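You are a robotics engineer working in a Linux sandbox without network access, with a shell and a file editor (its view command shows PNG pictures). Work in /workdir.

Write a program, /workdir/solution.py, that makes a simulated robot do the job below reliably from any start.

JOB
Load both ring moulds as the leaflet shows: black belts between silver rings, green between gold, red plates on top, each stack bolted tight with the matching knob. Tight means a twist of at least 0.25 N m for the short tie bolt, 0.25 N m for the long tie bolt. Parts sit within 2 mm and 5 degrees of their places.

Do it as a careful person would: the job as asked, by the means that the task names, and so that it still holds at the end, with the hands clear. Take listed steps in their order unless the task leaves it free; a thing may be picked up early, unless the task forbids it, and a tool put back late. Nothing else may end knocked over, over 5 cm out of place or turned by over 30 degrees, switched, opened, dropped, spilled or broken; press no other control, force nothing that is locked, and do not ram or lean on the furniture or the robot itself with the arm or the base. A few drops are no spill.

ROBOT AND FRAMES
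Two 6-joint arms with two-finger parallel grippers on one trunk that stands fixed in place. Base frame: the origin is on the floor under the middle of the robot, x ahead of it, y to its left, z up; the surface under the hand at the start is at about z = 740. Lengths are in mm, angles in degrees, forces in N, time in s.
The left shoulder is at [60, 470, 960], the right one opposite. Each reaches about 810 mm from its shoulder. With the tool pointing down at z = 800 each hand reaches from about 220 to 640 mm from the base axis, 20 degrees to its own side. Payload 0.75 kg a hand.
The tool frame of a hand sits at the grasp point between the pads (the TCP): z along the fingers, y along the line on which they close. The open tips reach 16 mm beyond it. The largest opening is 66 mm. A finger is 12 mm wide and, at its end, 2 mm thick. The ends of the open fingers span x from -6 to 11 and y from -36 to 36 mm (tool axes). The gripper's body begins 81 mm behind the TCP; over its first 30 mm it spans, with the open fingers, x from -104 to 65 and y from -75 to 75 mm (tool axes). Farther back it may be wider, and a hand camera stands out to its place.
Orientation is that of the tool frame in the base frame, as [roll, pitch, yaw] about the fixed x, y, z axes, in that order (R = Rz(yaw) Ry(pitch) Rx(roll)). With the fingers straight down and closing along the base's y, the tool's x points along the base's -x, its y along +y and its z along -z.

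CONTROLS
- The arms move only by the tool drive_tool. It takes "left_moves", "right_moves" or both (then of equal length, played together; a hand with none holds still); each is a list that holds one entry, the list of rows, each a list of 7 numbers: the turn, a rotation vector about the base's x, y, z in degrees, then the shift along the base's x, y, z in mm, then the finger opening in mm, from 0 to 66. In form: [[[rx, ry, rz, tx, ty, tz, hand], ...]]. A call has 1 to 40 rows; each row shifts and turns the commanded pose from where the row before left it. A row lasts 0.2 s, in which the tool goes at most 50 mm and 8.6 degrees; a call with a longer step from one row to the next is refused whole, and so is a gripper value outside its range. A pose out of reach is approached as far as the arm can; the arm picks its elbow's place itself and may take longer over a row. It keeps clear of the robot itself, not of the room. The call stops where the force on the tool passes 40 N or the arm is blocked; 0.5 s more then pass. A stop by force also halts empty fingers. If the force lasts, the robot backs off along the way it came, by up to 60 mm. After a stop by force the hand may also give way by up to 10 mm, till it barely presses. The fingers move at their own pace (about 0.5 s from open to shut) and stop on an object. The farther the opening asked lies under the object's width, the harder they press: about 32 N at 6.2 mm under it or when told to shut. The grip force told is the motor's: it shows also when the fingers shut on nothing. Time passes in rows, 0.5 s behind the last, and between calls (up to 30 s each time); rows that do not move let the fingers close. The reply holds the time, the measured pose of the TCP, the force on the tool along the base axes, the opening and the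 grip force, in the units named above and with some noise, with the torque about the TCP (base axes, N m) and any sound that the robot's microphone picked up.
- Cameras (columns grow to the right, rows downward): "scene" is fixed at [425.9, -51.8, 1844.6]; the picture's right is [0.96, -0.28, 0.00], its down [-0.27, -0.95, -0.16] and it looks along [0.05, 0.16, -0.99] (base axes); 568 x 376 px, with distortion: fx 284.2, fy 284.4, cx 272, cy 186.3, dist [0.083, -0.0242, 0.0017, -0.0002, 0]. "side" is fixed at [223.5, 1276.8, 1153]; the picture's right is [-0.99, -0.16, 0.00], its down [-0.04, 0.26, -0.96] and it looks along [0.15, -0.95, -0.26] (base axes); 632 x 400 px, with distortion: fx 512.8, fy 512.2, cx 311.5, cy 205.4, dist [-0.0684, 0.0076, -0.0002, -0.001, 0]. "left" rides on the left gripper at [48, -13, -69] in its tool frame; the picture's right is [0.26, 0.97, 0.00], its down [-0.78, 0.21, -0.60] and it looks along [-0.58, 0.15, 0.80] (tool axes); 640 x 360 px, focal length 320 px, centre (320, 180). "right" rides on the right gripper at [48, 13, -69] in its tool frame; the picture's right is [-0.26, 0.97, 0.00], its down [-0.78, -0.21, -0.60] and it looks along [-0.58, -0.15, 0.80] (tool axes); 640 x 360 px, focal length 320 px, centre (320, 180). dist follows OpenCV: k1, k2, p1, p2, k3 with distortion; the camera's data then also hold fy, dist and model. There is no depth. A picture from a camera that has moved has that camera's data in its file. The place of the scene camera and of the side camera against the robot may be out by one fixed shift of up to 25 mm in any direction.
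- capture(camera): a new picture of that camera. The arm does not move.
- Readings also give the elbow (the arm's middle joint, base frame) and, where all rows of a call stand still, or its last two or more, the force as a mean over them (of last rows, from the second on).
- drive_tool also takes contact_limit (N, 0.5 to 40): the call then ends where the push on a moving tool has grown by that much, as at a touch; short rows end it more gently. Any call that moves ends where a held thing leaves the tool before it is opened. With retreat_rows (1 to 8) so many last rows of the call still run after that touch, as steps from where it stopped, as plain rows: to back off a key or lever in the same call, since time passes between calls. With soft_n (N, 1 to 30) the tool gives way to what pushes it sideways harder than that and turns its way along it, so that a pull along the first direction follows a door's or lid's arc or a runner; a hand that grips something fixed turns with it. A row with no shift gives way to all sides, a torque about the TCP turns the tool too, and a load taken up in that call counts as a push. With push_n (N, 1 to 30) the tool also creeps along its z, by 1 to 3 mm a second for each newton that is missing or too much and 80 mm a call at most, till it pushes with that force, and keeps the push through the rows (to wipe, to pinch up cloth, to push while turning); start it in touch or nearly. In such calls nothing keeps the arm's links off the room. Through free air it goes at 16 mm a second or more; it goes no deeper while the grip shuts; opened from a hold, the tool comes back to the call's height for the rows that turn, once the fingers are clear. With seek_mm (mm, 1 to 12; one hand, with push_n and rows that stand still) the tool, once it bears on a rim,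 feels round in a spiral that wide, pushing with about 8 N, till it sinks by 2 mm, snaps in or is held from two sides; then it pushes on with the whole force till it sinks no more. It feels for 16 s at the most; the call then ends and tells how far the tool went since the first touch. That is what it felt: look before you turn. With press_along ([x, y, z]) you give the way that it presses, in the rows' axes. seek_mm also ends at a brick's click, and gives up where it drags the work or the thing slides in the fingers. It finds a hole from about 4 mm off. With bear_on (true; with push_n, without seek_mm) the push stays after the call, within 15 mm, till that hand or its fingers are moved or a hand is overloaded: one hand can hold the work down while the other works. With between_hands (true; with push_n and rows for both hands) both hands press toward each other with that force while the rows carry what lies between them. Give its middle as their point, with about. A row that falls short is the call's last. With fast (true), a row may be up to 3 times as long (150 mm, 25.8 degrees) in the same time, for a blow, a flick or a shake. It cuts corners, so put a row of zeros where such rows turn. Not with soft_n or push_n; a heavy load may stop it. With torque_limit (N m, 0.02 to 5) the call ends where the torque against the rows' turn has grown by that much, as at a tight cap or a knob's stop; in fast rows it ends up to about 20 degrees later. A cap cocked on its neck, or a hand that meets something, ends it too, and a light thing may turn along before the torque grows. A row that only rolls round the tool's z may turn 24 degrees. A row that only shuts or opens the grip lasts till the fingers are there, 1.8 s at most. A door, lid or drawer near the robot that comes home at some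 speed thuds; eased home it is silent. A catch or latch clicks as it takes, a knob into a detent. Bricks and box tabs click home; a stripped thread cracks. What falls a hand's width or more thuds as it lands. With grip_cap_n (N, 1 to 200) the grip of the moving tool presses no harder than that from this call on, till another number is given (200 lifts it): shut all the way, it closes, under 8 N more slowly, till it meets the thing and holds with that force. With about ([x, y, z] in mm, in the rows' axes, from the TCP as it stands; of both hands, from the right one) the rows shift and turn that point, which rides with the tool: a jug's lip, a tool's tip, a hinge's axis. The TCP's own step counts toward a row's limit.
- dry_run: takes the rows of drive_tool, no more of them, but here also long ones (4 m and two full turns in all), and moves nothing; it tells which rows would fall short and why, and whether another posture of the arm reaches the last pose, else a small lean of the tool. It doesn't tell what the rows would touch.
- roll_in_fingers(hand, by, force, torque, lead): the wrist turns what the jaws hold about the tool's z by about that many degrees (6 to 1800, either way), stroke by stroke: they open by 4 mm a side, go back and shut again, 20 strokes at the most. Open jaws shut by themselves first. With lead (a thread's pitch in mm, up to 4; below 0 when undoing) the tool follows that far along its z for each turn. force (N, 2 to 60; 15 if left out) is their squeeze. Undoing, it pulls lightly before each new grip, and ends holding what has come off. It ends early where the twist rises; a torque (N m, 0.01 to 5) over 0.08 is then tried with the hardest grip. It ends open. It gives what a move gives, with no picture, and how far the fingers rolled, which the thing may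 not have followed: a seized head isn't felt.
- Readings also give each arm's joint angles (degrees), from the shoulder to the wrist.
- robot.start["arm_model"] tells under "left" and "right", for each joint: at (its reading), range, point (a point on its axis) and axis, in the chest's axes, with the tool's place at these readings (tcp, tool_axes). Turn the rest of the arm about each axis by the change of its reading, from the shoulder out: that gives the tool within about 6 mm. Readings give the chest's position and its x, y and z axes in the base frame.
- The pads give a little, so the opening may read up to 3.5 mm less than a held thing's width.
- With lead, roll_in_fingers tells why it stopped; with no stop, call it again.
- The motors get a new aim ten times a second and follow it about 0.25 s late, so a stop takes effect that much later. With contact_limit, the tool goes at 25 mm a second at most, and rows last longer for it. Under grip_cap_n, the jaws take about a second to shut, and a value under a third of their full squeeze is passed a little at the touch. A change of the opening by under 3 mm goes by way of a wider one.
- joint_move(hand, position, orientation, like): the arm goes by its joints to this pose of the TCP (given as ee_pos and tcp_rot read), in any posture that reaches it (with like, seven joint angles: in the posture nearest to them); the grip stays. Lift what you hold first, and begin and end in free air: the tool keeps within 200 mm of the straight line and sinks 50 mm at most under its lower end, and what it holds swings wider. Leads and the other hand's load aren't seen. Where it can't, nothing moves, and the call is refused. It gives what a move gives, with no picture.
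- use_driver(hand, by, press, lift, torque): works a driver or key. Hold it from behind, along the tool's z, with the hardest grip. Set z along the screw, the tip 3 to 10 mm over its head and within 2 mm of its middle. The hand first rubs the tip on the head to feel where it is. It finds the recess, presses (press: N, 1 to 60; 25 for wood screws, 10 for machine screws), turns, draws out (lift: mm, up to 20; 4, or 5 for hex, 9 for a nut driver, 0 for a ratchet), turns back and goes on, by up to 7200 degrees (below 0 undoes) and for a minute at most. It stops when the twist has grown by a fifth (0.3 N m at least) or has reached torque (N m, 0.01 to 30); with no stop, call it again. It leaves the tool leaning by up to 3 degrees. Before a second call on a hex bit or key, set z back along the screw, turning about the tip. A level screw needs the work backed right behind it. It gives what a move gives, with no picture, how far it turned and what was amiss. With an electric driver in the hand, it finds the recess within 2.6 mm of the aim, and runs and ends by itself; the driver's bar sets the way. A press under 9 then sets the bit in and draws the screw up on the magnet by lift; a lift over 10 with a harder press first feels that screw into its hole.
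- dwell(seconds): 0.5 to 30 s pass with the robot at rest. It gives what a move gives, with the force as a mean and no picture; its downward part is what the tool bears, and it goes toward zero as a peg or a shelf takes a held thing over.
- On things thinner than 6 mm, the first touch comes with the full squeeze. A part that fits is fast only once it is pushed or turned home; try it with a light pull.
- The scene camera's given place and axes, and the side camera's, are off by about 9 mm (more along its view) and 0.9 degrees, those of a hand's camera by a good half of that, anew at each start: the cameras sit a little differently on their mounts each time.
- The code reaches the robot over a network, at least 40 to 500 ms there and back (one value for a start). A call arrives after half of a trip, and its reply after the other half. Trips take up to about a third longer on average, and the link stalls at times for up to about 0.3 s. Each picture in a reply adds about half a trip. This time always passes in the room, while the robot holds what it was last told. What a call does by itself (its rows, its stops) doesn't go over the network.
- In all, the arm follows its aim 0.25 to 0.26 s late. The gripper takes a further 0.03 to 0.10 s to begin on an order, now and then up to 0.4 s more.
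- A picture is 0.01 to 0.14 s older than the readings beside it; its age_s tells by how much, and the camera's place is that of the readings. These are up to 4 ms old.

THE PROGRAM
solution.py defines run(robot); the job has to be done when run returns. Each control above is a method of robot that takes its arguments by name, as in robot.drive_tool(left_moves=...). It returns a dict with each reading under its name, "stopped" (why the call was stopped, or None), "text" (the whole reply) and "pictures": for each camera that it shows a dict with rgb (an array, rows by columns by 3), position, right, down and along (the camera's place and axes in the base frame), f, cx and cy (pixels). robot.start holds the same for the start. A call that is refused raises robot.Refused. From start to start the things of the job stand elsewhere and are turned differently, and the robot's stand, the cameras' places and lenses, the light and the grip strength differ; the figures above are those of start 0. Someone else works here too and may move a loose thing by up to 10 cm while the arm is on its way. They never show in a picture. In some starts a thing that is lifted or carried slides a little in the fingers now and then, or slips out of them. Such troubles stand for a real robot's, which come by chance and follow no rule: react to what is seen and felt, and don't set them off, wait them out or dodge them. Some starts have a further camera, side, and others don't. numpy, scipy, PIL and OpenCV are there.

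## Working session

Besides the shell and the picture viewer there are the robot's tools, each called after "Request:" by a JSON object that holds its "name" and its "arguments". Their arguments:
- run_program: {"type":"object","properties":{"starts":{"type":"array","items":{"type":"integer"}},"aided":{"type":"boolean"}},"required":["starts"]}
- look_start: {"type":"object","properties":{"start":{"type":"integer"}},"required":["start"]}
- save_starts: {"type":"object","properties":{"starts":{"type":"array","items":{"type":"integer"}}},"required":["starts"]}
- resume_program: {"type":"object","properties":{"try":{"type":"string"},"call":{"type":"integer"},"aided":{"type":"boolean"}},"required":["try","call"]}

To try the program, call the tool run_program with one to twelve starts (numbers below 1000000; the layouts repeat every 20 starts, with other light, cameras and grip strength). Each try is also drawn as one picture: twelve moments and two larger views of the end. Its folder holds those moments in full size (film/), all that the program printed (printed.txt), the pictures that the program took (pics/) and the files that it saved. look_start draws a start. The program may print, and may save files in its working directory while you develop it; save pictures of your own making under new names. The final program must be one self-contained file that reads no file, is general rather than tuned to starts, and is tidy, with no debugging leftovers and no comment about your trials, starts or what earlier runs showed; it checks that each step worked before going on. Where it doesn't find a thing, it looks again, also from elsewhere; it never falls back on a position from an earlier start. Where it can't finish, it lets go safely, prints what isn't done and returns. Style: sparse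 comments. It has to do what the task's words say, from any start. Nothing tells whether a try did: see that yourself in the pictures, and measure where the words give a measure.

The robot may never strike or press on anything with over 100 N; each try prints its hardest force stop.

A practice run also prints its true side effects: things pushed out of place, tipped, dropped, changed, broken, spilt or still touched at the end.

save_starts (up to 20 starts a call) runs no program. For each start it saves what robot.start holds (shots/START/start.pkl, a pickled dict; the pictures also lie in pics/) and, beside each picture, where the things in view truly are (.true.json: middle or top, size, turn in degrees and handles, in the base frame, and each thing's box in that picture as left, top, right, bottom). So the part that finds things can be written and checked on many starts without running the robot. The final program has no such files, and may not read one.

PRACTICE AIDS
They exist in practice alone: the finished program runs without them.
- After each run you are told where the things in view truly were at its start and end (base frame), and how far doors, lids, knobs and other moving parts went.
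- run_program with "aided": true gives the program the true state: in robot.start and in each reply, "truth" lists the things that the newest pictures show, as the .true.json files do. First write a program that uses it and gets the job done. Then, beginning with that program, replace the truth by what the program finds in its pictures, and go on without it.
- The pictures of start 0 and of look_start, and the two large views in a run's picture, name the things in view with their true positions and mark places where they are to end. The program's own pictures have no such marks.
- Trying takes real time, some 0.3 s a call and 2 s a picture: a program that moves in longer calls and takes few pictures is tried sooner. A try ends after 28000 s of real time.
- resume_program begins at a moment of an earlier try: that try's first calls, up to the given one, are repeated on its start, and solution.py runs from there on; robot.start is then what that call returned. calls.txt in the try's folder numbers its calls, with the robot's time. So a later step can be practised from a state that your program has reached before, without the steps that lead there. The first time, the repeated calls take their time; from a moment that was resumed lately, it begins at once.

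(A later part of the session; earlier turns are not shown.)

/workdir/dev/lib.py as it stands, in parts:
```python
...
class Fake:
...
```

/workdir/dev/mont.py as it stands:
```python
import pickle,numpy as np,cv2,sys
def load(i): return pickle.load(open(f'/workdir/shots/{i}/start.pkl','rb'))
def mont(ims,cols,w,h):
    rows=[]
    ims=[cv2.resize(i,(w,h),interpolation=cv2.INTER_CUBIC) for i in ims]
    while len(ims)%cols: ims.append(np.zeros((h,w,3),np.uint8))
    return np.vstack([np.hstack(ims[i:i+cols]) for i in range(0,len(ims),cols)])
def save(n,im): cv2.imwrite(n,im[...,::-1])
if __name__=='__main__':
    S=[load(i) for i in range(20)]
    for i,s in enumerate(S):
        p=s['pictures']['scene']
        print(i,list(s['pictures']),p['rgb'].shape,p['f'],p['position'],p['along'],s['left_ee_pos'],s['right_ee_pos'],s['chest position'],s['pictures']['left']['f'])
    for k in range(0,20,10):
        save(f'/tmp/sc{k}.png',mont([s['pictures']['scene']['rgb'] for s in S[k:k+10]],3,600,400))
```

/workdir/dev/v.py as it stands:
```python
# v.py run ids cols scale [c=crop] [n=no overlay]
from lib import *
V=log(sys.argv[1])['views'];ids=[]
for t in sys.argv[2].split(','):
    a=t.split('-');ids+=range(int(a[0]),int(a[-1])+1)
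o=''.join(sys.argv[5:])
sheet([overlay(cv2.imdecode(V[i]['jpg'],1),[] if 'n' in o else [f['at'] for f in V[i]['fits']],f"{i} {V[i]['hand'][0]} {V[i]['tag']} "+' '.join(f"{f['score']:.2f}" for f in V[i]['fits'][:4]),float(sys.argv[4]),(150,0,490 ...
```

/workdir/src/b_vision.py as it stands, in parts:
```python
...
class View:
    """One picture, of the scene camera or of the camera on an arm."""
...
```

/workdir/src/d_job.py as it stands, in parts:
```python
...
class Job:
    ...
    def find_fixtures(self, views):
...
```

```bash
cd /workdir; for s in 0 1 9 4 2 3; do echo == $s; grep -E "TROUBLE|RETRY|NUDGE|DONE|bolt tilt|cpu|^cal|^mould" runs/021_start$s/dbg.txt | cut -c1-170; done; cat runs/021_start0/printed.txt | head; ls runs/021_start0
```

```text
== 0
cal [525.8 100.7 756.    0.    0.    0.2  -1.3   3.2   1.9  -1.    0.    0.5   0.1   0.    0. ] 0.47
mould [525.8 100.7 756. ] 24 594.46
cal [538.7  -7.9 755.9   0.   -0.2   0.3  -1.4   0.9  -1.2  -1.3  -0.    1.6  -0.1   0.5  -0. ] 0.34
mould [538.7  -7.9 755.9] 28 665.36
TROUBLE stopped in row 12 (left hand): the held thing left the tool; the commanded pose is now the measured one
RETRY [474.2  27.1 792.6]
NUDGE
bolt tilt 20
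bolt tilt 34
DONE
cpu 50.35
== 1
cal [550.4  62.7 756.   -0.    0.4  -0.6   2.5  -0.6   1.3  -1.    0.2   0.7   0.1   0.1   0. ] 0.3
mould [550.4  62.7 756. ] 24 637.49
cal [547.1 -59.5 756.    0.    0.1  -0.   -1.5  -1.1  -0.4  -0.6  -0.3   0.7  -0.2   0.1  -0. ] 0.19
mould [547.1 -59.5 756. ] 24 637.03
NUDGE
bolt tilt 24
bolt tilt 26
DONE
cpu 47.25
== 9
cal [593.5  45.9 755.9  -0.   -0.   -0.2  -2.3  -2.2   2.1  -0.6   0.3  -0.3   0.2   0.1   0. ] 0.17
mould [593.5  45.9 755.9] 32 681.53
cal [597.2 -65.  756.   -0.    0.2  -0.3  -2.7  -0.1   0.5   0.1  -0.2   0.1  -0.1   0.1   0. ] 0.16
mould [597.2 -65.  756. ] 30 672.8
NUDGE
NUDGE
TROUBLE the gold ring is not where it was
RETRY None
NUDGE
bolt tilt 40
bolt tilt 38
DONE
cpu 48.37
== 4
cal [541.1 -46.3 755.9   0.   -0.1   0.5   0.1  -1.   -3.1  -1.3   0.    0.3   0.    0.   -0. ] 0.26
mould [541.1 -46.3 755.9] 36 705.74
cal [ 543.5 -152.4  755.8   -0.    -0.1    0.1    0.8   -1.5    0.1   -0.3    0.2   -0.1   -0.1   -0.     0. ] 0.2
mould [ 543.5 -152.4  755.8] 24 578.43
NUDGE
NUDGE
NUDGE
bolt tilt 48
cpu 25.83
== 2
cal [540.1  51.  756.1  -0.   -0.1  -0.2  -1.1  -0.4   1.1  -0.2   0.    0.7   0.2   0.3   0. ] 0.17
mould [540.1  51.  756.1] 24 637.21
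cal [524.6 -41.7 755.9  -0.   -0.1  -0.3   4.2   2.7   2.9  -0.3  -0.4   0.8  -0.3  -0.    0. ] 0.65
mould [524.6 -41.7 755.9] 24 631.92
TROUBLE the black belt is not to be made out in the fingers
RETRY None
TROUBLE the black belt is not to be made out in the fingers
RETRY None
TROUBLE the black belt is not to be made out in the fingers
RETRY None
NUDGE
TROUBLE the green belt is not where it was
RETRY None
TROUBLE the black belt is not to be made out in the fingers
RETRY None
TROUBLE the black belt is not to be made out in the fingers
RETRY None
TROUBLE the black belt is not to be made out in the fingers
RETRY None
TROUBLE the black belt is not to be made out in the fingers
RETRY None
TROUBLE the black belt is not to be made out in the fingers
RETRY None
NUDGE
TROUBLE the black belt is not to be made out in the fingers
RETRY None
TROUBLE the black belt is not to be made out in the fingers
RETRY None
TROUBLE the black belt is not to be made out in the fingers
RETRY None
TROUBLE the black belt is not to be made out in the fingers
RETRY None
TROUBLE the black belt is not to be made out in the fingers
RETRY None
TROUBLE the black belt is not to be made out in the fingers
RETRY None
TROUBLE the black belt is not to be made out in the fingers
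RETRY None
TROUBLE the black belt is not to be made out in the fingers
RETRY None
TROUBLE the black belt is not where it was
RETRY None
TROUBLE the black belt is not to be made out in the fingers
RETRY None
cpu 56.93
== 3
cal [533.2 -54.3 756.    0.    0.2  -0.4  -2.8   0.4   4.9  -1.8  -0.1  -0.4   0.3  -0.    0. ] 0.37
mould [533.2 -54.3 756. ] 36 706.25
cal [ 544.1 -152.6  756.     0.    -0.1   -0.1    0.9   -1.2    2.6   -0.3   -0.2    0.6   -0.2    0.2    0. ] 0.23
mould [ 544.1 -152.6  756. ] 24 578.86
NUDGE
NUDGE
NUDGE
NUDGE
NUDGE
NUDGE
RETRY [533.2 -54.9 781. ]
TROUBLE the fingers missed the black belt
RETRY None
TROUBLE stopped in row 10 (right hand): the held thing left the tool; the commanded pose is now the measured one
RETRY [417.2  -6.  785.2]
NUDGE
NUDGE
NUDGE
NUDGE
NUDGE
TROUBLE stopped in row 16 (right hand): the held thing left the tool; the commanded pose is now the measured one
cpu 44.57
calls.txt
dbg.txt
film
film.png
log.pkl
pics
printed.txt
solution.py
```

View /workdir/runs/021_start0/film.png

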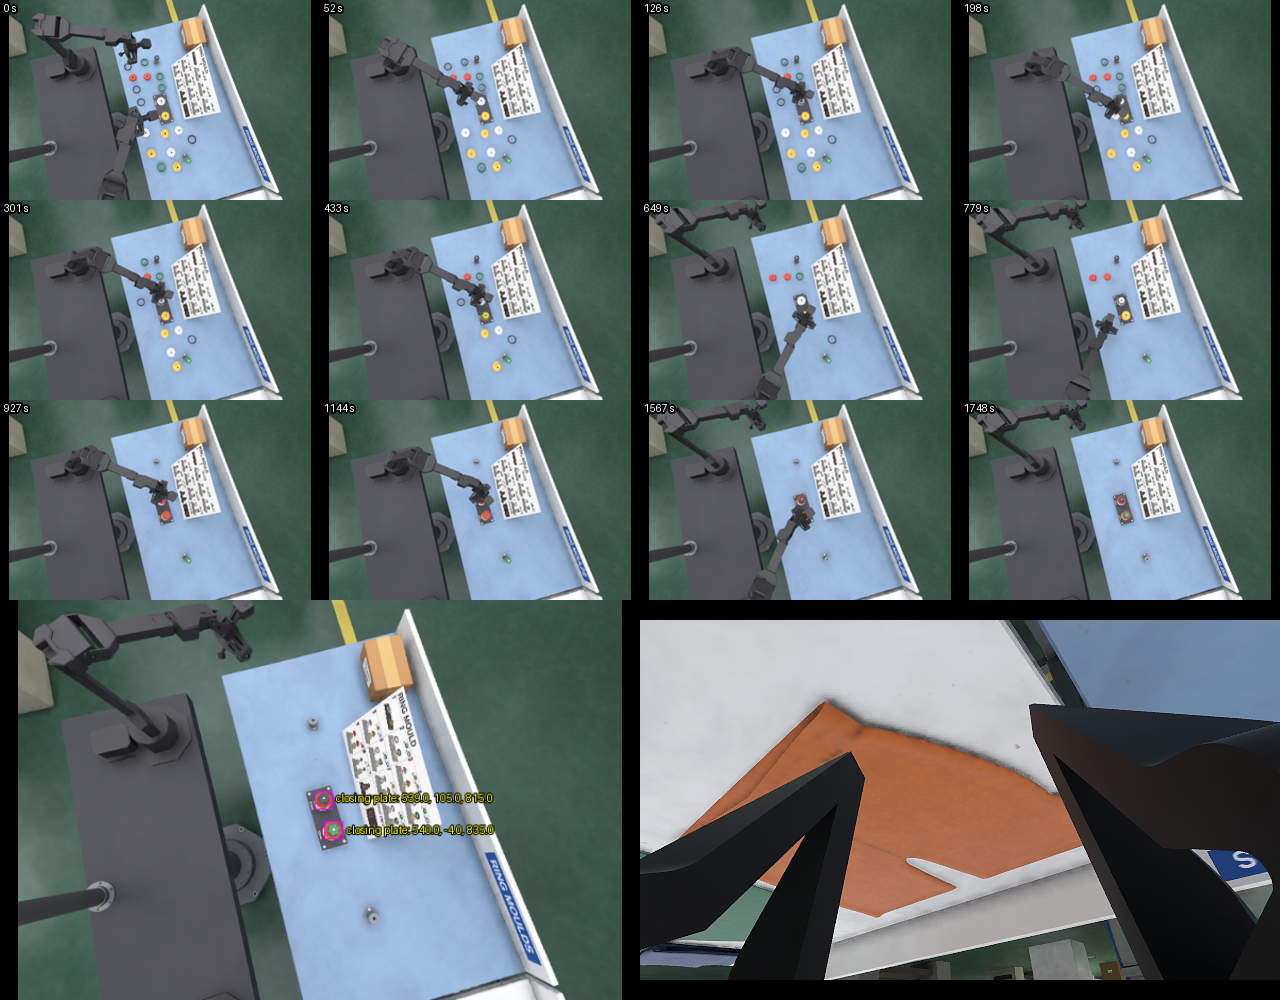

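```bash
cd /workdir; for s in 0 1 9; do echo == $s; grep -E "stroke|bolt tilt|   in |   down " runs/021_start$s/dbg.txt | awk '{printf "%s | ", $0; if (NR%2==0) print ""}' | sed 's/  */ /g; s/stroke//g; s/turned/t/g;s/twist/w/g' ; done
```

```text
== 0
bolt tilt 20 | in [ 0.6 -0.1 -10. ] | 
 down [ 1.3 -0.6 4.2] |  [ 0.5 -0.7 3.9] t 54.04 w 0.05 | 
  [ 0.5 -0.9 3.7] t 54.54 w 0.09 |  [ 0.9 -0.9 3.5] t 53.24 w 0.0 | 
  [ 0.6 -1. 3.4] t 54.57 w 0.07 |  [ 0.6 -0.8 3.1] t 53.3 w -0.03 | 
  [ 0.6 -1.1 3. ] t 53.61 w -0.09 |  [ 0.7 -0.9 2.8] t 53.19 w 0.05 | 
  [ 0.5 -0.6 2.7] t 52.13 w 0.04 |  [ 0.6 -0.9 2.3] t 52.43 w 0.07 | 
  [ 0.5 -0.9 2.2] t 53.09 w -0.06 |  [ 0.6 -1. 2.2] t 52.56 w 0.04 | 
  [ 0.8 -0.8 2.1] t 53.26 w 0.08 |  [ 0.7 -0.8 1.8] t 53.46 w 0.06 | 
  [ 0.6 -0.8 1.5] t 52.91 w 0.02 |  [ 0.6 -0.9 1.2] t 54.53 w -0.05 | 
  [ 0.5 -0.9 1.1] t 52.4 w 0.02 |  [ 0.5 -0.6 1.2] t 52.94 w 0.02 | 
  [ 0.4 -0.9 1. ] t 53.96 w 0.0 |  [ 0.5 -0.9 0.4] t 52.53 w 0.06 | 
  [ 0.5 -0.8 0.5] t 52.77 w -0.07 |  [ 0.9 -0.7 0.1] t 53.44 w 0.11 | 
  [ 0.5 -0.7 -0.1] t 51.99 w -0.09 |  [ 0.7 -0.9 -0.3] t 52.77 w 0.09 | 
  [ 0.5 -0.8 -0.6] t 53.76 w -0.06 |  [ 0.4 -0.7 -0.3] t 53.27 w 0.06 | 
  [ 0.4 -1. -0.7] t 53.1 w -0.08 |  [ 0.6 -1. -0.9] t 52.46 w -0.06 | 
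  [ 0.7 -0.8 -1.1] t 35.68 w 0.17 |  [ 1. -0.6 -1. ] t 6.24 w 0.34 | 
  [ 0.7 -0.6 -0.8] t 0.44 w 0.24 |  [ 0.9 -0.7 -0.8] t 0.51 w 0.33 | 
  [ 0.8 -0.7 -1. ] t 0.53 w 0.4 | bolt tilt 34 | 
 in [ 2.2 1.5 -1.3] | in [ -0.6 -1.2 -18. ] | 
 down [ 0.1 -0.6 4.6] |  [ 1.5 -0.6 4.1] t 51.92 w -0.1 | 
  [ 1.5 -1. 3.9] t 54.2 w -0.03 |  [ 1.1 -0.8 3.7] t 53.34 w 0.08 | 
  [ 1.4 -0.4 3.7] t 52.3 w -0.16 |  [ 1.3 -0.8 3.4] t 54.1 w 0.01 | 
  [ 1.3 -0.7 3.4] t 54.17 w 0.14 |  [ 1.5 -0.7 2.9] t 52.84 w 0.04 | 
  [ 1.7 -0.6 2.8] t 51.37 w -0.07 |  [ 1.4 -0.7 2.7] t 53.31 w -0.04 | 
  [ 1.5 -0.7 2.5] t 52.35 w -0.01 |  [ 1.6 -0.6 2.4] t 53.73 w -0.1 | 
  [ 1.4 -0.6 2.1] t 53.85 w -0.07 |  [ 1.6 -0.8 1.9] t 54.89 w -0.13 | 
  [ 1.5 -0.7 1.7] t 53.52 w -0.11 |  [ 1.6 -0.6 1.4] t 52.51 w 0.03 | 
  [ 1.8 -0.7 1.5] t 55.0 w -0.09 |  [ 1.7 -0.8 1.2] t 52.62 w -0.13 | 
  [ 1.6 -0.5 1.2] t 51.54 w -0.08 |  [ 1.5 -0.7 0.9] t 53.18 w -0.01 | 
  [ 1.4 -0.9 0.7] t 54.08 w -0.12 |  [ 1.2 -0.9 0.3] t 53.05 w -0.09 | 
  [ 1.4 -0.7 0.5] t 55.34 w -0.09 |  [ 1.5 -0.7 -0.1] t 53.34 w -0.02 | 
  [ 1.5 -0.7 -0. ] t 53.58 w -0.05 |  [ 1.5 -0.6 -0.4] t 53.41 w 0.12 | 
  [ 2. -0.5 -0.6] t 51.53 w -0.01 |  [ 1.7 -0.5 -0.7] t 53.2 w 0.07 | 
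  [ 1.6 -0.7 -0.7] t 33.99 w 0.24 |  [ 1.3 -0.3 -0.8] t 0.06 w 0.25 | 
  [ 1.4 -0.4 -0.8] t 5.83 w 0.15 |  [ 1.6 -0.3 -1. ] t 0.33 w 0.2 | 
  [ 1.5 -0.3 -0.8] t 0.35 w 0.18 |  [ 1.2 -0.1 -0.9] t 0.13 w 0.03 | 
== 1
bolt tilt 24 | in [ 0.5 -0.5 -13. ] | 
 down [ 0.5 -0.5 4.1] |  [ 0.6 -1.5 3.7] t 51.17 w -0.03 | 
  [ 0.2 -1.3 3.7] t 52.5 w -0.05 |  [ 0.4 -1.3 3.4] t 53.99 w 0.07 | 
  [ 0.2 -1.3 3.3] t 52.86 w -0.06 |  [ 0.3 -1.3 3.2] t 52.45 w 0.06 | 
  [ 0.3 -1.2 2.9] t 53.33 w -0.01 |  [ 0. -1.2 2.7] t 53.55 w 0.12 | 
  [ 0.1 -1.3 2.6] t 52.05 w -0.02 |  [ 0.5 -1.4 2.6] t 53.64 w 0.03 | 
  [ 0.4 -1.4 2. ] t 53.45 w 0.02 |  [ 0.3 -1.2 1.7] t 54.39 w 0.04 | 
  [ 0.3 -1.1 2. ] t 52.15 w 0.02 |  [ 0.3 -1.3 1.5] t 55.42 w 0.12 | 
  [ 0.2 -1.5 1.4] t 54.06 w 0.07 |  [ 0.3 -1.3 1.2] t 54.3 w 0.06 | 
  [ 0.2 -1.1 0.9] t 55.21 w -0.03 |  [ 0.2 -1.2 1. ] t 52.91 w 0.05 | 
  [ 0.2 -1.2 0.9] t 54.08 w -0.06 |  [ 0.4 -1.4 0.5] t 54.4 w 0.05 | 
  [ 0.4 -1.5 0.4] t 54.38 w 0.0 |  [ 0.3 -1.2 0.2] t 54.29 w -0.07 | 
  [ 0.4 -1.3 0.1] t 53.61 w 0.08 |  [ 0.2 -1.3 -0.3] t 54.55 w -0.06 | 
  [ 0.3 -1.1 -0.5] t 54.48 w -0.08 |  [ 0.3 -1.3 -0.6] t 54.13 w -0.08 | 
  [ 0.3 -1.1 -0.6] t 55.08 w 0.07 |  [ 0.5 -1.3 -0.7] t 53.55 w 0.14 | 
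  [ 0.5 -1.4 -1.2] t 29.91 w 0.35 |  [ 0.8 -1.3 -1.1] t 2.35 w 0.25 | 
  [ 0.5 -1.1 -1. ] t 1.0 w 0.13 |  [ 0.4 -1.4 -1. ] t 5.07 w 0.28 | 
  [ 0.5 -1.1 -0.9] t 7.87 w 0.13 |  [ 0.4 -1.2 -1. ] t 0.19 w 0.24 | 
  [ 0.5 -1.1 -0.9] t 0.27 w 0.16 |  [ 0.3 -1.3 -1.2] t 4.38 w 0.04 | 
  [ 0.4 -1.1 -1. ] t 0.03 w 0.01 |  [ 0.5 -1.3 -1.1] t 4.25 w 0.2 | 
  [ 0.5 -1.3 -1.1] t 0.05 w 0.1 |  [ 0.6 -1.1 -1.1] t 0.07 w 0.23 | 
  [ 0.4 -1.2 -1. ] t 0.03 w 0.14 | bolt tilt 26 | 
 in [ -0.6 -0.1 -14.8] | down [0.8 0.1 4.5] | 
  [1.2 0.2 4.4] t 52.49 w 0.02 |  [0.9 0.2 4.1] t 52.77 w 0.02 | 
  [1.1 0.2 3.9] t 53.19 w 0.02 |  [1.1 0. 3.7] t 52.67 w -0.02 | 
  [1. 0.3 3.5] t 53.89 w 0.04 |  [0.9 0.2 3.6] t 54.88 w 0.12 | 
  [1.1 0.3 3.4] t 53.0 w 0.1 |  [0.9 0. 3. ] t 53.9 w 0.07 | 
  [0.9 0. 2.7] t 51.9 w 0.0 |  [0.8 0. 2.6] t 52.91 w 0.05 | 
  [0.9 0.3 2.4] t 54.39 w 0.07 |  [1. 0.1 2.3] t 52.44 w 0.03 | 
  [0.9 0.2 2.1] t 53.26 w 0.05 |  [1. 0.2 1.8] t 54.66 w -0.03 | 
  [1. 0.2 1.6] t 53.64 w -0.04 |  [0.9 0.2 1.5] t 53.82 w 0.11 | 
  [1.4 0.3 1.2] t 52.94 w -0.11 |  [1. 0.3 1.3] t 53.89 w 0.01 | 
  [1. 0.2 0.9] t 53.39 w 0.11 |  [1. 0.2 0.8] t 52.08 w 0.03 | 
  [1. 0.3 0.4] t 53.48 w 0.06 |  [0.9 0.2 0.4] t 54.6 w -0.04 | 
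  [1. 0.2 0.1] t 51.9 w 0.08 |  [ 1. 0.2 -0. ] t 55.69 w 0.04 | 
  [ 1.1 0.2 -0.2] t 52.81 w 0.1 |  [ 1.1 0.3 -0.5] t 52.21 w -0.03 | 
  [ 1.3 0.4 -0.6] t 53.17 w 0.17 |  [ 1.1 0.3 -0.6] t 32.21 w 0.11 | 
  [ 1.1 0.7 -1. ] t 0.6 w 0.36 |  [ 1. 0.6 -0.8] t 0.46 w 0.26 | 
  [ 1. 0.6 -0.7] t 0.64 w 0.53 | == 9
bolt tilt 40 | in [ -0.1 0.1 -12.3] | 
 down [0.8 0.5 4.1] |  [ 0.8 -0.3 4.1] t 52.95 w 0.11 | 
  [ 0.6 -0.1 3.8] t 55.4 w 0.08 |  [ 0.6 -0.3 3.7] t 52.08 w 0.03 | 
  [ 0.5 -0.3 3.3] t 53.92 w -0.12 |  [ 0.5 -0.2 3.4] t 54.62 w -0.03 | 
  [ 0.4 -0.1 3.4] t 53.53 w 0.09 |  [0.6 0. 3. ] t 54.58 w -0.1 | 
  [0.5 0. 2.6] t 53.15 w 0.08 |  [0.8 0.1 2.7] t 53.43 w -0.07 | 
  [ 0.8 -0. 2.5] t 53.92 w 0.11 |  [ 0.7 -0.2 1.9] t 52.56 w 0.06 | 
  [ 0.7 -0.5 1.9] t 55.39 w 0.08 |  [ 0.5 -0.1 1.6] t 53.65 w -0.09 | 
  [ 0.5 -0.1 1.7] t 53.24 w 0.06 |  [ 0.8 -0.1 1.5] t 54.05 w -0.12 | 
  [0.7 0.1 1.3] t 54.38 w 0.03 |  [ 0.7 -0. 1.1] t 54.93 w -0.01 | 
  [ 0.7 -0.1 1.1] t 53.26 w 0.01 |  [ 0.5 -0.3 0.9] t 54.81 w -0.12 | 
  [ 0.5 -0. 0.5] t 55.25 w -0.05 |  [ 0.5 -0. 0.3] t 53.12 w 0.13 | 
  [ 0.5 -0. 0.1] t 55.52 w 0.02 |  [ 0.5 -0.2 0. ] t 52.1 w -0.13 | 
  [ 0.4 -0.1 -0.3] t 53.99 w 0.02 |  [ 0.5 -0.1 -0.3] t 54.14 w 0.15 | 
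  [ 0.7 0.1 -0.8] t 53.75 w -0.06 |  [ 0.6 -0.1 -1. ] t 53.36 w -0.1 | 
  [ 0.7 -0.4 -1. ] t 16.68 w 0.33 |  [ 0.9 -0.3 -1. ] t 1.32 w 0.25 | 
  [ 1.2 -0.3 -1. ] t 0.06 w 0.0 |  [ 1.1 -0.1 -1. ] t 10.02 w 0.22 | 
  [ 0.9 -0.2 -1. ] t 0.91 w 0.33 |  [ 1. -0.3 -1. ] t -0.26 w 0.44 | 
  [ 0.9 -0.3 -1. ] t 0.38 w 0.31 | bolt tilt 38 | 
 in [ 0.3 0.3 -12.1] | down [0.9 0.3 4.3] | 
  [ 0.3 -0.3 4.3] t 51.67 w 0.11 |  [ 0.4 -0.3 4.2] t 52.43 w 0.12 | 
  [ 0.6 -0.3 3.8] t 51.88 w 0.11 |  [ 0.4 -0.4 3.5] t 52.19 w -0.03 | 
  [ 0.5 -0.2 3.6] t 52.73 w -0.16 |  [ 0.4 -0.1 3.2] t 51.76 w -0.09 | 
  [ 0.4 -0.3 3.2] t 50.99 w 0.11 |  [ 0.5 -0.1 3. ] t 50.79 w 0.04 | 
  [ 0.3 -0.2 2.7] t 52.88 w -0.01 |  [ 0.6 -0.2 2.7] t 51.84 w 0.15 | 
  [ 0.7 -0.4 2.4] t 51.18 w -0.03 |  [ 0.5 -0.2 2.3] t 52.07 w 0.14 | 
  [ 0.6 -0.4 2. ] t 52.77 w -0.02 |  [0.5 0. 2. ] t 52.55 w 0.11 | 
  [ 0.4 -0.2 1.8] t 51.48 w 0.13 |  [ 0.4 -0.2 1.4] t 52.9 w -0.04 | 
  [ 0.3 -0.3 1.4] t 52.4 w -0.03 |  [ 0.6 -0.3 1.2] t 53.52 w 0.13 | 
  [ 0.4 -0.2 0.8] t 53.22 w -0.05 |  [ 0.5 -0.5 0.9] t 52.78 w 0.1 | 
  [ 0.5 -0.2 0.5] t 52.08 w 0.07 |  [ 0.6 -0.3 0.4] t 54.01 w -0.04 | 
  [ 0.4 -0.3 0.4] t 51.01 w -0.02 |  [ 0.2 -0.1 0.2] t 52.56 w -0.12 | 
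  [ 0.3 -0.2 0. ] t 53.75 w 0.07 |  [ 0.3 -0.1 -0.1] t 52.36 w 0.01 | 
  [ 0.6 -0.2 -0.4] t 52.23 w 0.06 |  [ 0.6 -0.3 -0.6] t 52.26 w 0.17 | 
  [ 0.7 -0.4 -0.6] t 21.53 w 0.24 |  [ 0.8 -0.1 -0.9] t -0.33 w 0.13 | 
  [ 0.8 -0.2 -0.8] t 0.67 w 0.06 |  [ 0.6 0.2 -0.6] t 0.27 w 0.21 | 
```

```bash
cd /workdir; for s in 0 1 9 4 2 3; do echo -n "$s: "; grep "   gap" runs/021_start$s/dbg.txt | head -14 | awk '{printf "%s/%s ", $2,$3}'; echo; done; grep -n -B14 -m1 "TROUBLE" runs/021_start2/dbg.txt | cut -c1-200
```

```text
0: 4.8/32.6 5.1/32.4 25.2/31.8 25.2/31.6 25.5/32.1 5.7/31.2 4.8/32.6 5.1/32.1 25.2/31.9 25.2/32.5 25.5/32.2 4.8/31.5 4.8/31.8 5.4/32.0 
1: 4.9/27.4 4.6/27.1 25.2/27.0 25.5/27.2 5.2/27.0 4.9/27.0 4.9/26.6 25.2/27.2 25.2/27.3 25.5/26.7 4.9/27.2 4.6/27.0 5.5/26.9 25.2/27.0 
9: 5.0/27.3 5.0/26.7 25.4/26.7 25.2/27.9 25.4/26.6 5.0/26.8 4.6/26.7 4.6/27.2 25.4/27.0 25.4/27.0 25.4/27.2 4.8/27.0 4.8/27.2 5.0/26.4 
4: 4.7/30.8 4.7/31.2 25.4/30.6 25.4/31.1 5.1/30.8 5.1/30.7 5.5/30.7 25.0/31.0 25.4/31.2 25.0/31.0 5.1/30.7 5.1/31.4 4.3/31.5 25.0/30.9 
2: 4.8/33.6 4.9/33.0 4.8/33.4 4.8/32.9 5.0/33.4 4.8/33.0 25.1/33.1 25.3/32.6 25.3/32.9 4.6/33.2 4.9/33.2 5.2/33.2 5.0/32.9 5.0/33.2 
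3: 5.1/25.8 5.0/26.6 25.1/25.9 25.2/25.9 25.2/26.3 5.0/25.9 5.5/26.6 5.1/26.0 25.1/25.9 25.1/26.4 25.3/26.5 5.1/26.0 0.0/20.4 4.5/26.6 
23-   v25 gold ring [524.7 -41.3 756.3] d [0.  0.4 0.4] lean [-0.1  0. ] sc 0.87
24-mould [524.6 -41.7 755.9] 24 631.92
25-16 silver[ 588. -184.] silver[ 366. -152.] silver[ 480. -268.] gold[ 516. -360.] gold[ 496. -166.] gold[ 362. -278.] black[ 610. -278.] black[370. 392.] black[474. 198.] black[408.  76.] green[576.
26-STEP 0 silver black belt call 60
27-   v26 black belt [392.2 379.8 740.3] d [ 22.2 -12.2   0.3] lean [0.1 0.2] sc 0.98
28-left pick black belt [392.2 379.8 740.3] tilt 24 cost 0.0 None t 110.5
29-   v27 black belt [392.3 380.7 740.6] d [0.1 0.9 0.3] lean [0. 0.] sc 0.57
30-   settle [392.3 380.7 740.9] miss [ 1.3 -0.   0.3] calls 1
31-   gap 4.8 33.6
32-   v28 black belt [540.   48.4 786.9] d [ 1.3 -1.  -0.6] lean [ 0.3 -0.2] sc 0.31
33-   v28 black belt [539.9  48.3 783.2] d [ 0.4 -0.3 -4.6] lean [ 3.6 -5.7] sc 0.3
34-   settle [540.4  51.1 766.9] miss [-0.1  0.2  0.5] calls 2
35-   v29 black belt [540.4  51.4 767.6] d [0.  0.  0.2] lean [-0.9  0.1] sc 0.28
36-   v29 black belt [540.1  51.9 771.4] d [-2.6  2.2  2. ] lean [-4.6  5.2] sc 0.3
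37:TROUBLE the black belt is not to be made out in the fingers
```

```bash
cd /workdir/dev; python3 v.py 021_start2 26-29 2 1 n; cp /tmp/a.png /tmp/b.png; grep -n -E "STEP|TROUBLE|RETRY|NUDGE|hunt|tint|pick" ../runs/021_start3/dbg.txt | cut -c1-150 | sed -n 1,200p | awk 'NR>20' | head -90
```

```text
102:STEP 5 gold green belt call 185
105:left pick green belt [499.5 261.3 740.3] tilt 24 cost 0.0 None t 335.5
110:right pick green belt [393.7   6.3 737.9] tilt 24 cost 0.0 None t 368.0
119:   tint 1.0
120:STEP 6 silver silver ring call 217
123:right pick silver ring [ 475.7 -353.4  740.7] tilt 24 cost 0.0 None t 395.7
128:left pick silver ring [372.7  -7.2 739.4] tilt 36 cost 0.0 None t 424.0
136:STEP 7 gold gold ring call 244
138:right pick gold ring [ 486.1 -260.2  740. ] tilt 24 cost 0.0 None t 451.2
146:STEP 8 silver black belt call 260
148:left pick black belt [443.4  47.4 739. ] tilt 36 cost 0.0 None t 480.3
157:   tint 0.89
158:   v74 hunt black belt [533.5 -54.9 788.8] lean [-1.3  4.8] sc 0.82 tint 1.0
159:NUDGE
164:   tint 0.87
165:   v75 hunt black belt [533.6 -54.5 788.8] lean [-2.8  4.2] sc 0.75 tint 1.0
166:NUDGE
171:   tint 0.89
172:   v76 hunt black belt [533.  -54.3 788.7] lean [-3.   3.3] sc 0.83 tint 1.0
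173:NUDGE
178:   tint 0.89
179:   v77 hunt black belt [533.4 -54.4 788.5] lean [-3.   3.3] sc 0.84 tint 1.0
180:NUDGE
183:RETRY [533.2 -54.9 781. ]
184:   v78 hunt black belt [547.3 -39.7 780.6] lean [-38.2 -22.9] sc 0.56 tint 0.8
185:   v78 hunt black belt [536.3 -47.  792. ] lean [-18.2  -7.9] sc 0.56 tint 0.84
189:left pick black belt [534.8 -55.8 785.9] tilt 32 cost 149.46 None t 589.5
193:TROUBLE the fingers missed the black belt
194:RETRY None
198:right pick black belt [544.4 -42.6 788.6] tilt 24 cost 0.0 None t 622.0
202:TROUBLE stopped in row 10 (right hand): the held thing left the tool; the commanded pose is now the measured one
203:RETRY [417.2  -6.  785.2]
204:   v83 hunt black belt [390.2  -7.4 737.7] lean [-0.3  0.5] sc 0.93 tint 1.0
207:left pick black belt [381.1 -17.5 739. ] tilt 36 cost 0.0 None t 660.1
216:   tint 0.36
217:   v88 hunt black belt [538.2 -50.6 788.9] lean [ 8.6 10.5] sc 0.81 tint 1.0
218:NUDGE
223:   tint 0.91
224:   v89 hunt black belt [536.6 -52.7 789.4] lean [5.3 7. ] sc 0.8 tint 1.0
225:NUDGE
230:   tint 0.96
231:   v90 hunt black belt [535.3 -53.2 789.1] lean [3.1 6.7] sc 0.78 tint 1.0
232:NUDGE
237:   tint 1.0
238:STEP 9 gold green belt call 412
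241:left pick green belt [568.   71.4 739. ] tilt 24 cost 0.0 None t 752.9
246:right pick green belt [394.4   4.6 738.1] tilt 24 cost 0.0 None t 779.2
257:   tint 1.0
258:STEP 10 silver silver ring call 453
261:right pick silver ring [ 608.2 -261.5  740.4] tilt 24 cost 0.0 None t 825.5
266:left pick silver ring [374.1  -6.2 739. ] tilt 36 cost 0.0 None t 855.1
274:STEP 11 gold gold ring call 489
276:right pick gold ring [ 522.9 -486.8  740.8] tilt 24 cost 0.0 None t 893.5
284:STEP 12 silver black belt call 507
287:right pick black belt [ 570.6 -361.9  740.6] tilt 24 cost 0.0 None t 926.0
292:left pick black belt [374.6  -8.4 739.1] tilt 36 cost 0.0 None t 956.9
301:   tint 0.9
302:   v116 hunt black belt [534.7 -53.7 802. ] lean [3.5 6.9] sc 0.81 tint 1.0
303:NUDGE
308:   tint 0.87
309:   v117 hunt black belt [534.6 -54.3 801.7] lean [2.4 6.5] sc 0.83 tint 1.0
310:NUDGE
315:   tint 1.0
316:STEP 13 gold green belt call 565
319:left pick green belt [653.6 170.4 739.8] tilt 24 cost 1.0 None t 1029.2
324:right pick green belt [394.1   4.6 738.3] tilt 24 cost 0.0 None t 1063.4
328:TROUBLE stopped in row 16 (right hand): the held thing left the tool; the commanded pose is now the measured one
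331:   tint 0.0
```

View /tmp/b.png

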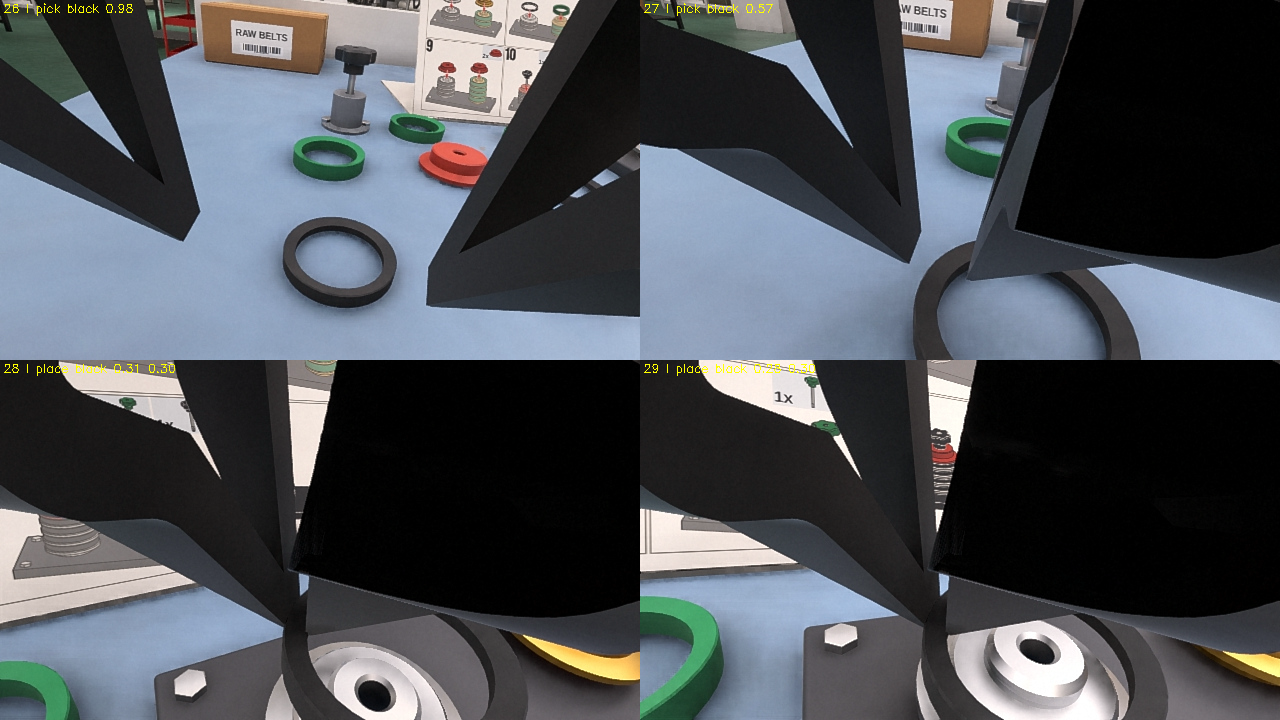

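```bash
cd /workdir; cat runs/020_start0/dbg.txt | cut -c1-170 | tail -62; grep -n "torque" runs/020_start0/solution.py | head
```

```text
 cmd 7.23 is 8.76 knob 4.84 gap 34.5 lag [ 0.4  0.  -0.1  0.   0.4 -1.5] [0.56, 0.1, 0.44] [3.6, -3.1, 4.2] []
   v47 short tie bolt [535.5  95.3 820.8] d [ 4.2 -0.9 -1.4] lean [0.7 0.3] sc 0.23
 cmd 3.23 is 5.12 knob 5.23 gap 34.5 lag [ 0.3 -0.1  0.4  0.5 -0.1 -2.2] [0.28, 0.01, 0.38] [2.5, -2.2, 2.3] []
   v48 short tie bolt [536.9  94.1 819.7] d [ 5.7 -1.9 -2.5] lean [0.6 0.3] sc 0.23
 cmd -0.77 is 1.26 knob 0.17 gap 34.5 lag [ 0.3 -0.1  0.3  0.4 -0.1 -2.3] [0.56, -0.09, 0.55] [4.0, -3.3, 0.6] []
   v49 short tie bolt [533.7  94.7 821.8] d [ 2.8 -0.8 -0.6] lean [1.  0.5] sc 0.21
 cmd -4.77 is -2.86 knob -3.82 gap 34.5 lag [ 0.3 -0.2  0.5  0.2 -0.3 -2.1] [0.47, -0.06, 0.5] [4.4, -3.4, -0.1] []
   v50 short tie bolt [531.6  95.8 823.8] d [0.8 0.5 1.3] lean [-0.   0.3] sc 0.21
 cmd -8.77 is -7.07 knob -7.15 gap 34.5 lag [ 0.1 -0.4  0.8  0.6 -0.7 -2.2] [0.28, -0.52, 0.52] [3.8, -2.8, -0.7] []
   v51 short tie bolt [527.9  98.  826.9] d [-2.6  3.2  4.2] lean [-0.2  0. ] sc 0.75
 cmd -12.77 is -11.21 knob -15.38 gap 34.8 lag [ 0.2 -0.6  1.3  0.2 -1.4 -1.7] [0.36, -0.4, 0.53] [1.6, -2.8, -2.3] []
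   v52 short tie bolt [527.8  97.8 826.8] d [-2.8  3.8  4.2] lean [-0.1  0.2] sc 0.8
 cmd -16.77 is -15.65 knob -17.2 gap 34.5 lag [ 0.1 -0.4  0.9  0.3 -1.1 -1.4] [-0.04, -0.38, 0.33] [-2.2, 0.1, -1.2] []
   v53 short tie bolt [527.6  97.7 826.9] d [-2.5  4.1  4.2] lean [-0.2  0.3] sc 0.78
 cmd -20.77 is -18.76 knob -19.29 gap 34.2 lag [ 0.  -0.5  1.1  0.2 -1.2 -2.2] [0.26, -0.71, 0.68] [-1.3, 0.0, -2.1] []
   v54 short tie bolt [527.5  97.6 826.9] d [-2.4  4.5  4.2] lean [-0.1  0.3] sc 0.79
 cmd -24.77 is -21.28 knob -20.63 gap 34.2 lag [-0.1 -0.8  1.8  0.3 -2.2 -3.8] [-0.04, -0.36, 0.41] [0.4, -1.0, -3.9] []
   v55 short tie bolt [527.5  97.2 826.7] d [-2.4  5.3  4.1] lean [-0.2  0.5] sc 0.73
 cmd -28.77 is -25.27 knob -21.01 gap 33.9 lag [-0.2 -0.5  1.2  0.4 -1.7 -4. ] [0.38, -0.91, 1.11] [0.7, -4.0, -4.2] []
   v56 short tie bolt [527.7  96.6 826.3] d [-1.5  5.   3.7] lean [-0.2  0.4] sc 0.44
 cmd -32.77 is -30.5 knob -22.42 gap 33.9 lag [-0.2 -0.6  1.2  0.1 -1.5 -2.5] [-0.26, -0.18, 0.46] [-1.8, -1.0, -3.7] []
   v57 short tie bolt [527.4  97.8 827. ] d [-2.4  5.5  4.2] lean [-0.1 -0.1] sc 0.73
knob [-0.2 -0.8 -0.7] 39.39
   v58 short tie bolt [528.9  99.5 826.8] d [3.4 0.2 1. ] lean [-0.2 -0.1] sc 0.72
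 cmd 39.39 is 39.35 knob 39.22 gap 36.0 lag [ 0.  -0.4  1.  -0.  -0.5 -0.1] [0.37, 0.22, 0.15] [3.4, -5.2, 2.7] []
   v59 short tie bolt [529.   99.4 826.9] d [3.  0.1 1.2] lean [-0.5  0.2] sc 0.71
 cmd 35.39 is 37.77 knob 39.41 gap 36.0 lag [-0.1 -0.1  0.4  0.5  0.1 -2.8] [0.28, 0.11, 0.4] [4.4, -5.7, 1.6] []
   v60 short tie bolt [528.6  99.3 827.1] d [1.2 0.1 1.3] lean [-0.3  0.1] sc 0.69
 cmd 31.39 is 32.57 knob 39.34 gap 35.7 lag [ 0.  -0.2  0.7  0.4 -0.5 -1.5] [0.16, 0.06, 0.18] [6.9, -7.3, 1.9] []
   v61 short tie bolt [528.   99.1 826.3] d [-0.2 -0.2  0.9] lean [ 0.2 -0. ] sc 0.21
 cmd 27.39 is 28.48 knob 31.92 gap 35.4 lag [ 0.2  0.1  0.2  0.1 -0.3 -1.1] [0.25, 0.06, 0.22] [7.7, -7.7, 1.5] []
   v62 short tie bolt [528.7  99.1 826.8] d [ 0.7 -0.1  1.5] lean [-0.2  0.6] sc 0.24
 cmd 23.39 is 25.51 knob 29.6 gap 35.4 lag [ 0.1 -0.   0.5  0.5 -0.5 -2.5] [0.15, -0.02, 0.37] [4.5, -4.7, -0.2] []
   v63 short tie bolt [532.7  98.2 823.4] d [ 4.  -0.3 -2. ] lean [0.6 1.1] sc 0.18
 cmd 19.39 is 22.63 knob 21.45 gap 35.4 lag [ 0.1  0.3 -0.3  0.2  0.1 -3.5] [0.13, 0.09, 0.57] [9.7, -8.1, 0.1] []
   v64 short tie bolt [529.8  97.8 826.1] d [ 0.5 -0.4  0.8] lean [0.5 1.4] sc 0.18
 cmd 15.39 is 17.84 knob 18.91 gap 35.4 lag [ 0.1  0.1  0.3  0.2 -0.9 -2.7] [0.01, 0.0, 0.36] [9.5, -8.6, -1.6] []
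   v65 short tie bolt [530.6  98.  825.2] d [ 1.2 -0.2  0.4] lean [-0.   0.6] sc 0.1
 cmd 11.39 is 13.12 knob 14.72 gap 35.1 lag [ 0.   0.4 -0.2  0.5 -0.3 -2.1] [0.11, -0.19, 0.3] [8.3, -7.0, 0.3] []
   v66 short tie bolt [531.1  97.7 824. ] d [ 2.8 -0.8 -0.7] lean [-0.3  0.6] sc 0.15
 cmd 7.39 is 8.53 knob 11.49 gap 35.4 lag [ 0.1  0.1  0.3  0.2 -0.6 -1.3] [0.23, 0.11, 0.22] [9.9, -7.6, -0.1] []
   v67 short tie bolt [530.9  97.4 824.2] d [ 2.7 -1.2 -0.5] lean [0.2 0.9] sc 0.15
 cmd 3.39 is 5.21 knob 7.86 gap 35.4 lag [ 0.1  0.   0.5  0.1 -0.9 -2. ] [0.05, -0.09, 0.29] [6.1, -6.3, 0.9] []
   v68 short tie bolt [533.1  95.3 822.9] d [ 5.3 -2.9 -1.8] lean [0.8 0.9] sc 0.11
 cmd -0.61 is 2.07 knob -4.68 gap 35.4 lag [ 0.1  0.   0.5  0.1 -0.7 -2.9] [0.04, -0.17, 0.49] [7.0, -5.2, 0.3] []
   v69 short tie bolt [529.3  97.5 825.2] d [ 2.3 -1.6  0.4] lean [0.1 0.9] sc 0.12
 cmd -4.61 is -1.93 knob -0.66 gap 35.7 lag [-0.  -0.1  0.7  0.4 -0.7 -3. ] [-0.1, -0.15, 0.4] [3.0, -2.9, -1.5] []
   v70 short tie bolt [530.   96.8 824.2] d [ 3.7 -3.  -0.1] lean [0.4 0.3] sc 0.15
 cmd -8.61 is -6.59 knob -6.27 gap 36.0 lag [ 0.1 -0.2  0.9  0.2 -0.7 -2.1] [-0.02, -0.2, 0.3] [3.1, -2.3, -0.5] []
   v71 short tie bolt [527.2  98.4 826.7] d [ 2.  -2.6  1.8] lean [0.9 1.1] sc 0.26
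 cmd -12.61 is -11.46 knob -16.12 gap 35.7 lag [ 0.  -0.5  1.2  0.3 -0.6 -1.3] [-0.14, -0.15, 0.15] [-4.4, 2.3, -2.4] []
   v72 short tie bolt [525.6 104.3 821.4] d [ 1.1  2.  -3.3] lean [ 1.1 -0.5] sc 0.11
 cmd -16.61 is -15.49 knob -15.6 gap 35.4 lag [ 0.2 -0.7  1.6 -0.1 -0.7 -0.8] [-0.07, -0.21, 0.16] [-7.2, 4.4, -1.5] []
   v73 short tie bolt [523.9 103.3 821.6] d [-0.3  0.3 -3.2] lean [0.3 0.2] sc 0.13
 cmd -20.61 is -18.32 knob -17.72 gap 35.4 lag [ 0.1 -0.9  2.   0.4 -1.1 -2.3] [-0.08, -0.2, 0.34] [-7.8, 6.0, -0.8] []
   v74 short tie bolt [521.4 105.2 823.7] d [-2.1  1.4 -1.1] lean [0.1 0.3] sc 0.18
 cmd -24.61 is -22.28 knob -20.5 gap 35.4 lag [ 0.2 -0.9  2.1  0.2 -0.7 -2.2] [0.0, -0.21, 0.47] [-9.2, 5.5, -0.2] []
   v75 short tie bolt [522.  105.8 823.1] d [-1.8  0.7 -1.9] lean [ 0.4 -0.8] sc 0.16
 cmd -28.61 is -27.5 knob -22.07 gap 35.1 lag [ 0.2 -1.   2.1  0.4 -0.6 -0.9] [0.04, -0.17, 0.11] [-10.9, 8.1, -0.2] []
   v76 short tie bolt [523.1 108.7 824.7] d [-0.6  2.4 -0.2] lean [ 0.9 -1.9] sc 0.14
 cmd -32.61 is -31.19 knob -29.64 gap 34.5 lag [ 0.3 -1.   2.1  0.6 -0.3 -1.3] [0.06, -0.23, 0.24] [-12.6, 10.2, -0.5] []
cpu 5.97
```

```bash
cd /workdir/dev; cat moulds.py; cat > /tmp/t.py <<'E'
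from lib import *
from moulds import truth
for i in range(20):
    j=Job(Fake(i)); v=View(j.robot.start['pictures']['scene']); ok=j.find_fixtures([v])
    if j.moulds[0].foot is None: print(i,'none');continue
    print(i,*[f"{m.foot[:2].round()} L{norm((m.foot-j.arms[0].shoulder)[:2]):.0f} R{norm((m.foot-j.arms[1].shoulder)[:2]):.0f} sock {None if m.socket is None else (m.socket[:2].round(), round(norm((m.socket-a.shoulder)[:2])))}" for m,a in zip(j.moulds,j.arms)])
E
PYTHONPATH=. python3 /tmp/t.py 2>&1 | sed 's/array//g'
```

```text
import sys; sys.path.insert(0,'/workdir/dev')
from mont import *
import json,glob
def proj(p,X):
    R=np.array([p['right'],p['down'],p['along']]); c=(X-p['position'])@R.T
    K=np.array([[p['f'],0,p['cx']],[0,p.get('fy',p['f']),p['cy']],[0,0,1]])
    return cv2.projectPoints(c.reshape(-1,1,3),np.zeros(3),np.zeros(3),K,np.array(p.get('dist',np.zeros(5)),float))[0].reshape(-1,2)
def truth(i):
    T={}
    for f in glob.glob(f'/workdir/shots/{i}/pics/*.true.json'):
        for t in json.load(open(f))['things']: T[(t['name'],tuple(t['centre']))]=t
    return list(T.values())
if __name__=='__main__':
  ims=[]
  for i in range(20):
    s=load(i);p=s['pictures']['scene']
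    xs=np.arange(850,200,-2.5);ys=np.arange(560,-560,-2.5)
    X=np.stack([*np.meshgrid(xs,ys,indexing='ij'),np.full((len(xs),len(ys)),760.)],-1)
    uv=proj(p,X.reshape(-1,3)).reshape(len(xs),len(ys),2).astype(np.float32)
    im=cv2.remap(p['rgb'],uv[...,0],uv[...,1],cv2.INTER_LINEAR)
    for sy in(470,-470):
        for r,c in((600,(0,255,0)),(700,(255,255,0)),(750,(255,0,0))):
            cv2.circle(im,(int((560-sy)/2.5),int((850-60)/2.5)),int(r/2.5),c,1)
    cv2.putText(im,str(i),(4,14),0,0.5,(255,0,255),2)
    ims.append(im)
  save('/tmp/a.png',mont(ims,4,448,260))
Traceback (most recent call last):
  File "/tmp/t.py", line 1, in <module>
    from lib import *
  File "/workdir/dev/lib.py", line 2, in <module>
    from mont import load,mont,save
  File "/workdir/dev/mont.py", line 1, in <module>
    import pickle,numpy as np,cv2,sys
ModuleNotFoundError: No module named 'cv2'
```

```bash
cd /workdir/dev; cp /tmp/t.py t.py; python3 t.py 2>&1 | sed 's/array//g'; grep -n -i "torque" ../runs/019_start0/solution.py | head -5
```

```text
0 [526.  92.] L600 R730 sock (([578., 396.]), 523) [524. -18.] L673 R648 sock (([ 576., -326.]), 536)
1 none
2 [548.  32.] L656 R700 sock (([594., 352.]), 547) [550. -82.] L738 R625 sock (([ 612., -402.]), 556)
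3 none
4 [544. -48.] L709 R642 sock (([594., 258.]), 575) [ 542. -156.] L790 R575 sock (([ 596., -460.]), 536)
5 [542. -48.] L708 R641 sock (([602., 272.]), 577) [ 544. -152.] L788 R579 sock (([ 600., -466.]), 540)
6 [504. 106.] L574 R727 sock (([292.,  -6.]), 530) [500.   0.] L644 R644 sock (([ 558., -318.]), 521)
7 [508. 112.] L573 R734 sock (([560., 420.]), 502) [512.  -4.] L655 R649 sock (([ 562., -310.]), 527)
8 [444.   6.] L602 R612 sock (([308., -50.]), 576) [ 442. -108.] L693 R526 sock (([ 492., -414.]), 436)
9 none
10 [548.  64.] L635 R723 sock (([602., 368.]), 552) [548. -48.] L712 R645 sock (([ 602., -352.]), 555)
11 none
12 [524.  42.] L631 R691 sock (([576., 358.]), 528) [524. -68.] L710 R614 sock (([ 580., -386.]), 527)
13 [500.  42.] L614 R675 sock (([554., 380.]), 502) [500. -46.] L678 R611 sock (([ 554., -362.]), 506)
14 none
15 none
16 [550. 116.] L604 R764 sock (([604., 426.]), 546) [552.   0.] L680 R680 sock (([ 600., -308.]), 564)
17 none
18 none
19 [592.   0.] L710 R710 sock (([642., 314.]), 603) [ 590. -110.] L786 R641 sock (([ 646., -424.]), 588)
999:        arm.send([arm.rest(q) for q in path+path[-1:]*2],torque_limit=.4)
```

```bash
cd /workdir; sed -n 990,1003p runs/019_start0/solution.py | cut -c1-260; grep -v "   v\|settle" runs/019_start0/dbg.txt | tail -8 | cut -c1-260; grep -i "torque" runs/019_start0/calls.txt | tail -2 | cut -c1-300;  tail -3 runs/021_start9/calls.txt | cut -c1-200; grep -n "STEP 1[67]" runs/021_start*/dbg.txt
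```

```text
    pose=arm.tool()@held
    for i in range(14):
        pose,s=arm.look().fit(kind,[frame(pose[:3,3],UP*bearing(pose[:3,0]))],(3,3,3))
        p=pose[:3,3];swing=wrap(bearing(pose[:3,0])-bearing(arm.outward(p))-10,60)+10
        dbg('knob',p-seat,swing)
        arm.follow([arm.reach(p,grip,a) for a in np.linspace(wrap(bearing((arm.tool()@grip)[:3,0])-bearing(arm.outward(p))),swing,9)],learn=False)
        dbg('  at',(arm.tool()@grip)[:3,3]-p)
        arm.fingers(0)
        path=[arm.reach(p-UP*(0 if i<4 else 12),grip,a) for a in np.linspace(swing,-30,20)]
        arm.send([arm.rest(q) for q in path+path[-1:]*2],torque_limit=.4)
        dbg('  gap',arm.gap,'lag',arm.q-path[-1],(arm.tool()@grip)[:3,3]-p,arm.reply['left_moment'],arm.reply['left_wrist_force'],arm.reply.get('sound'))
        if i in(0,13): dbg(arm.reply['text']);o.look()
        arm.send([arm.rest(arm.q)]*2,[0,54])
        pose=frame(p,UP*bearing((arm.tool()@grip)[:3,0]))
right_opening: 66.0
right_grip_force: 0.0
right_joint angles: [50.5, 20.9, 0.0, 107.0, 1.1, -4.5, 1.4]
right_elbow: [164.0, -345.1, 1219.0]
left joints allow a turn about the tool's z of: [130.0, -210.0]
chest position: [0.1, 0.0, 960.0]
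chest axes: [[1.0, 0.0, 0.0001], [0.0, 1.0, 0.0], [-0.0001, 0.0, 1.0]]
cpu 3.4
905 1616.2 s capture
906 1618.2 s drive_tool
907 1623.8 s drive_tool
runs/021_start0/dbg.txt:260:STEP 16 silver call 481
runs/021_start0/dbg.txt:367:STEP 17 gold call 664
runs/021_start1/dbg.txt:252:STEP 16 silver call 422
runs/021_start1/dbg.txt:383:STEP 17 gold call 705
runs/021_start4/dbg.txt:265:STEP 16 silver call 518
runs/021_start9/dbg.txt:277:STEP 16 silver call 493
runs/021_start9/dbg.txt:390:STEP 17 gold call 707
```

```bash
cd /workdir/dev; grep -B2 "stroke" ../runs/021_start9/dbg.txt | grep "   v" | awk '{print $1}' | tr '\n' ' ' | cut -c1-600; python3 v.py 021_start9 130,131,150,175 2 1 n
```

```text
v124 v125 v126 v127 v128 v129 v130 v131 v132 v133 v134 v135 v136 v137 v138 v139 v140 v141 v142 v143 v144 v145 v146 v147 v148 v149 v150 v151 v152 v153 v154 v155 v156 v157 v163 v164 v165 v166 v167 v168 v169 v170 v171 v172 v173 v174 v175 v176 v177 v178 v179 v180 v181 v182 v183 v184 v185 v186 v187 v188 v189 v190 v191 v192 v193 v194 
```

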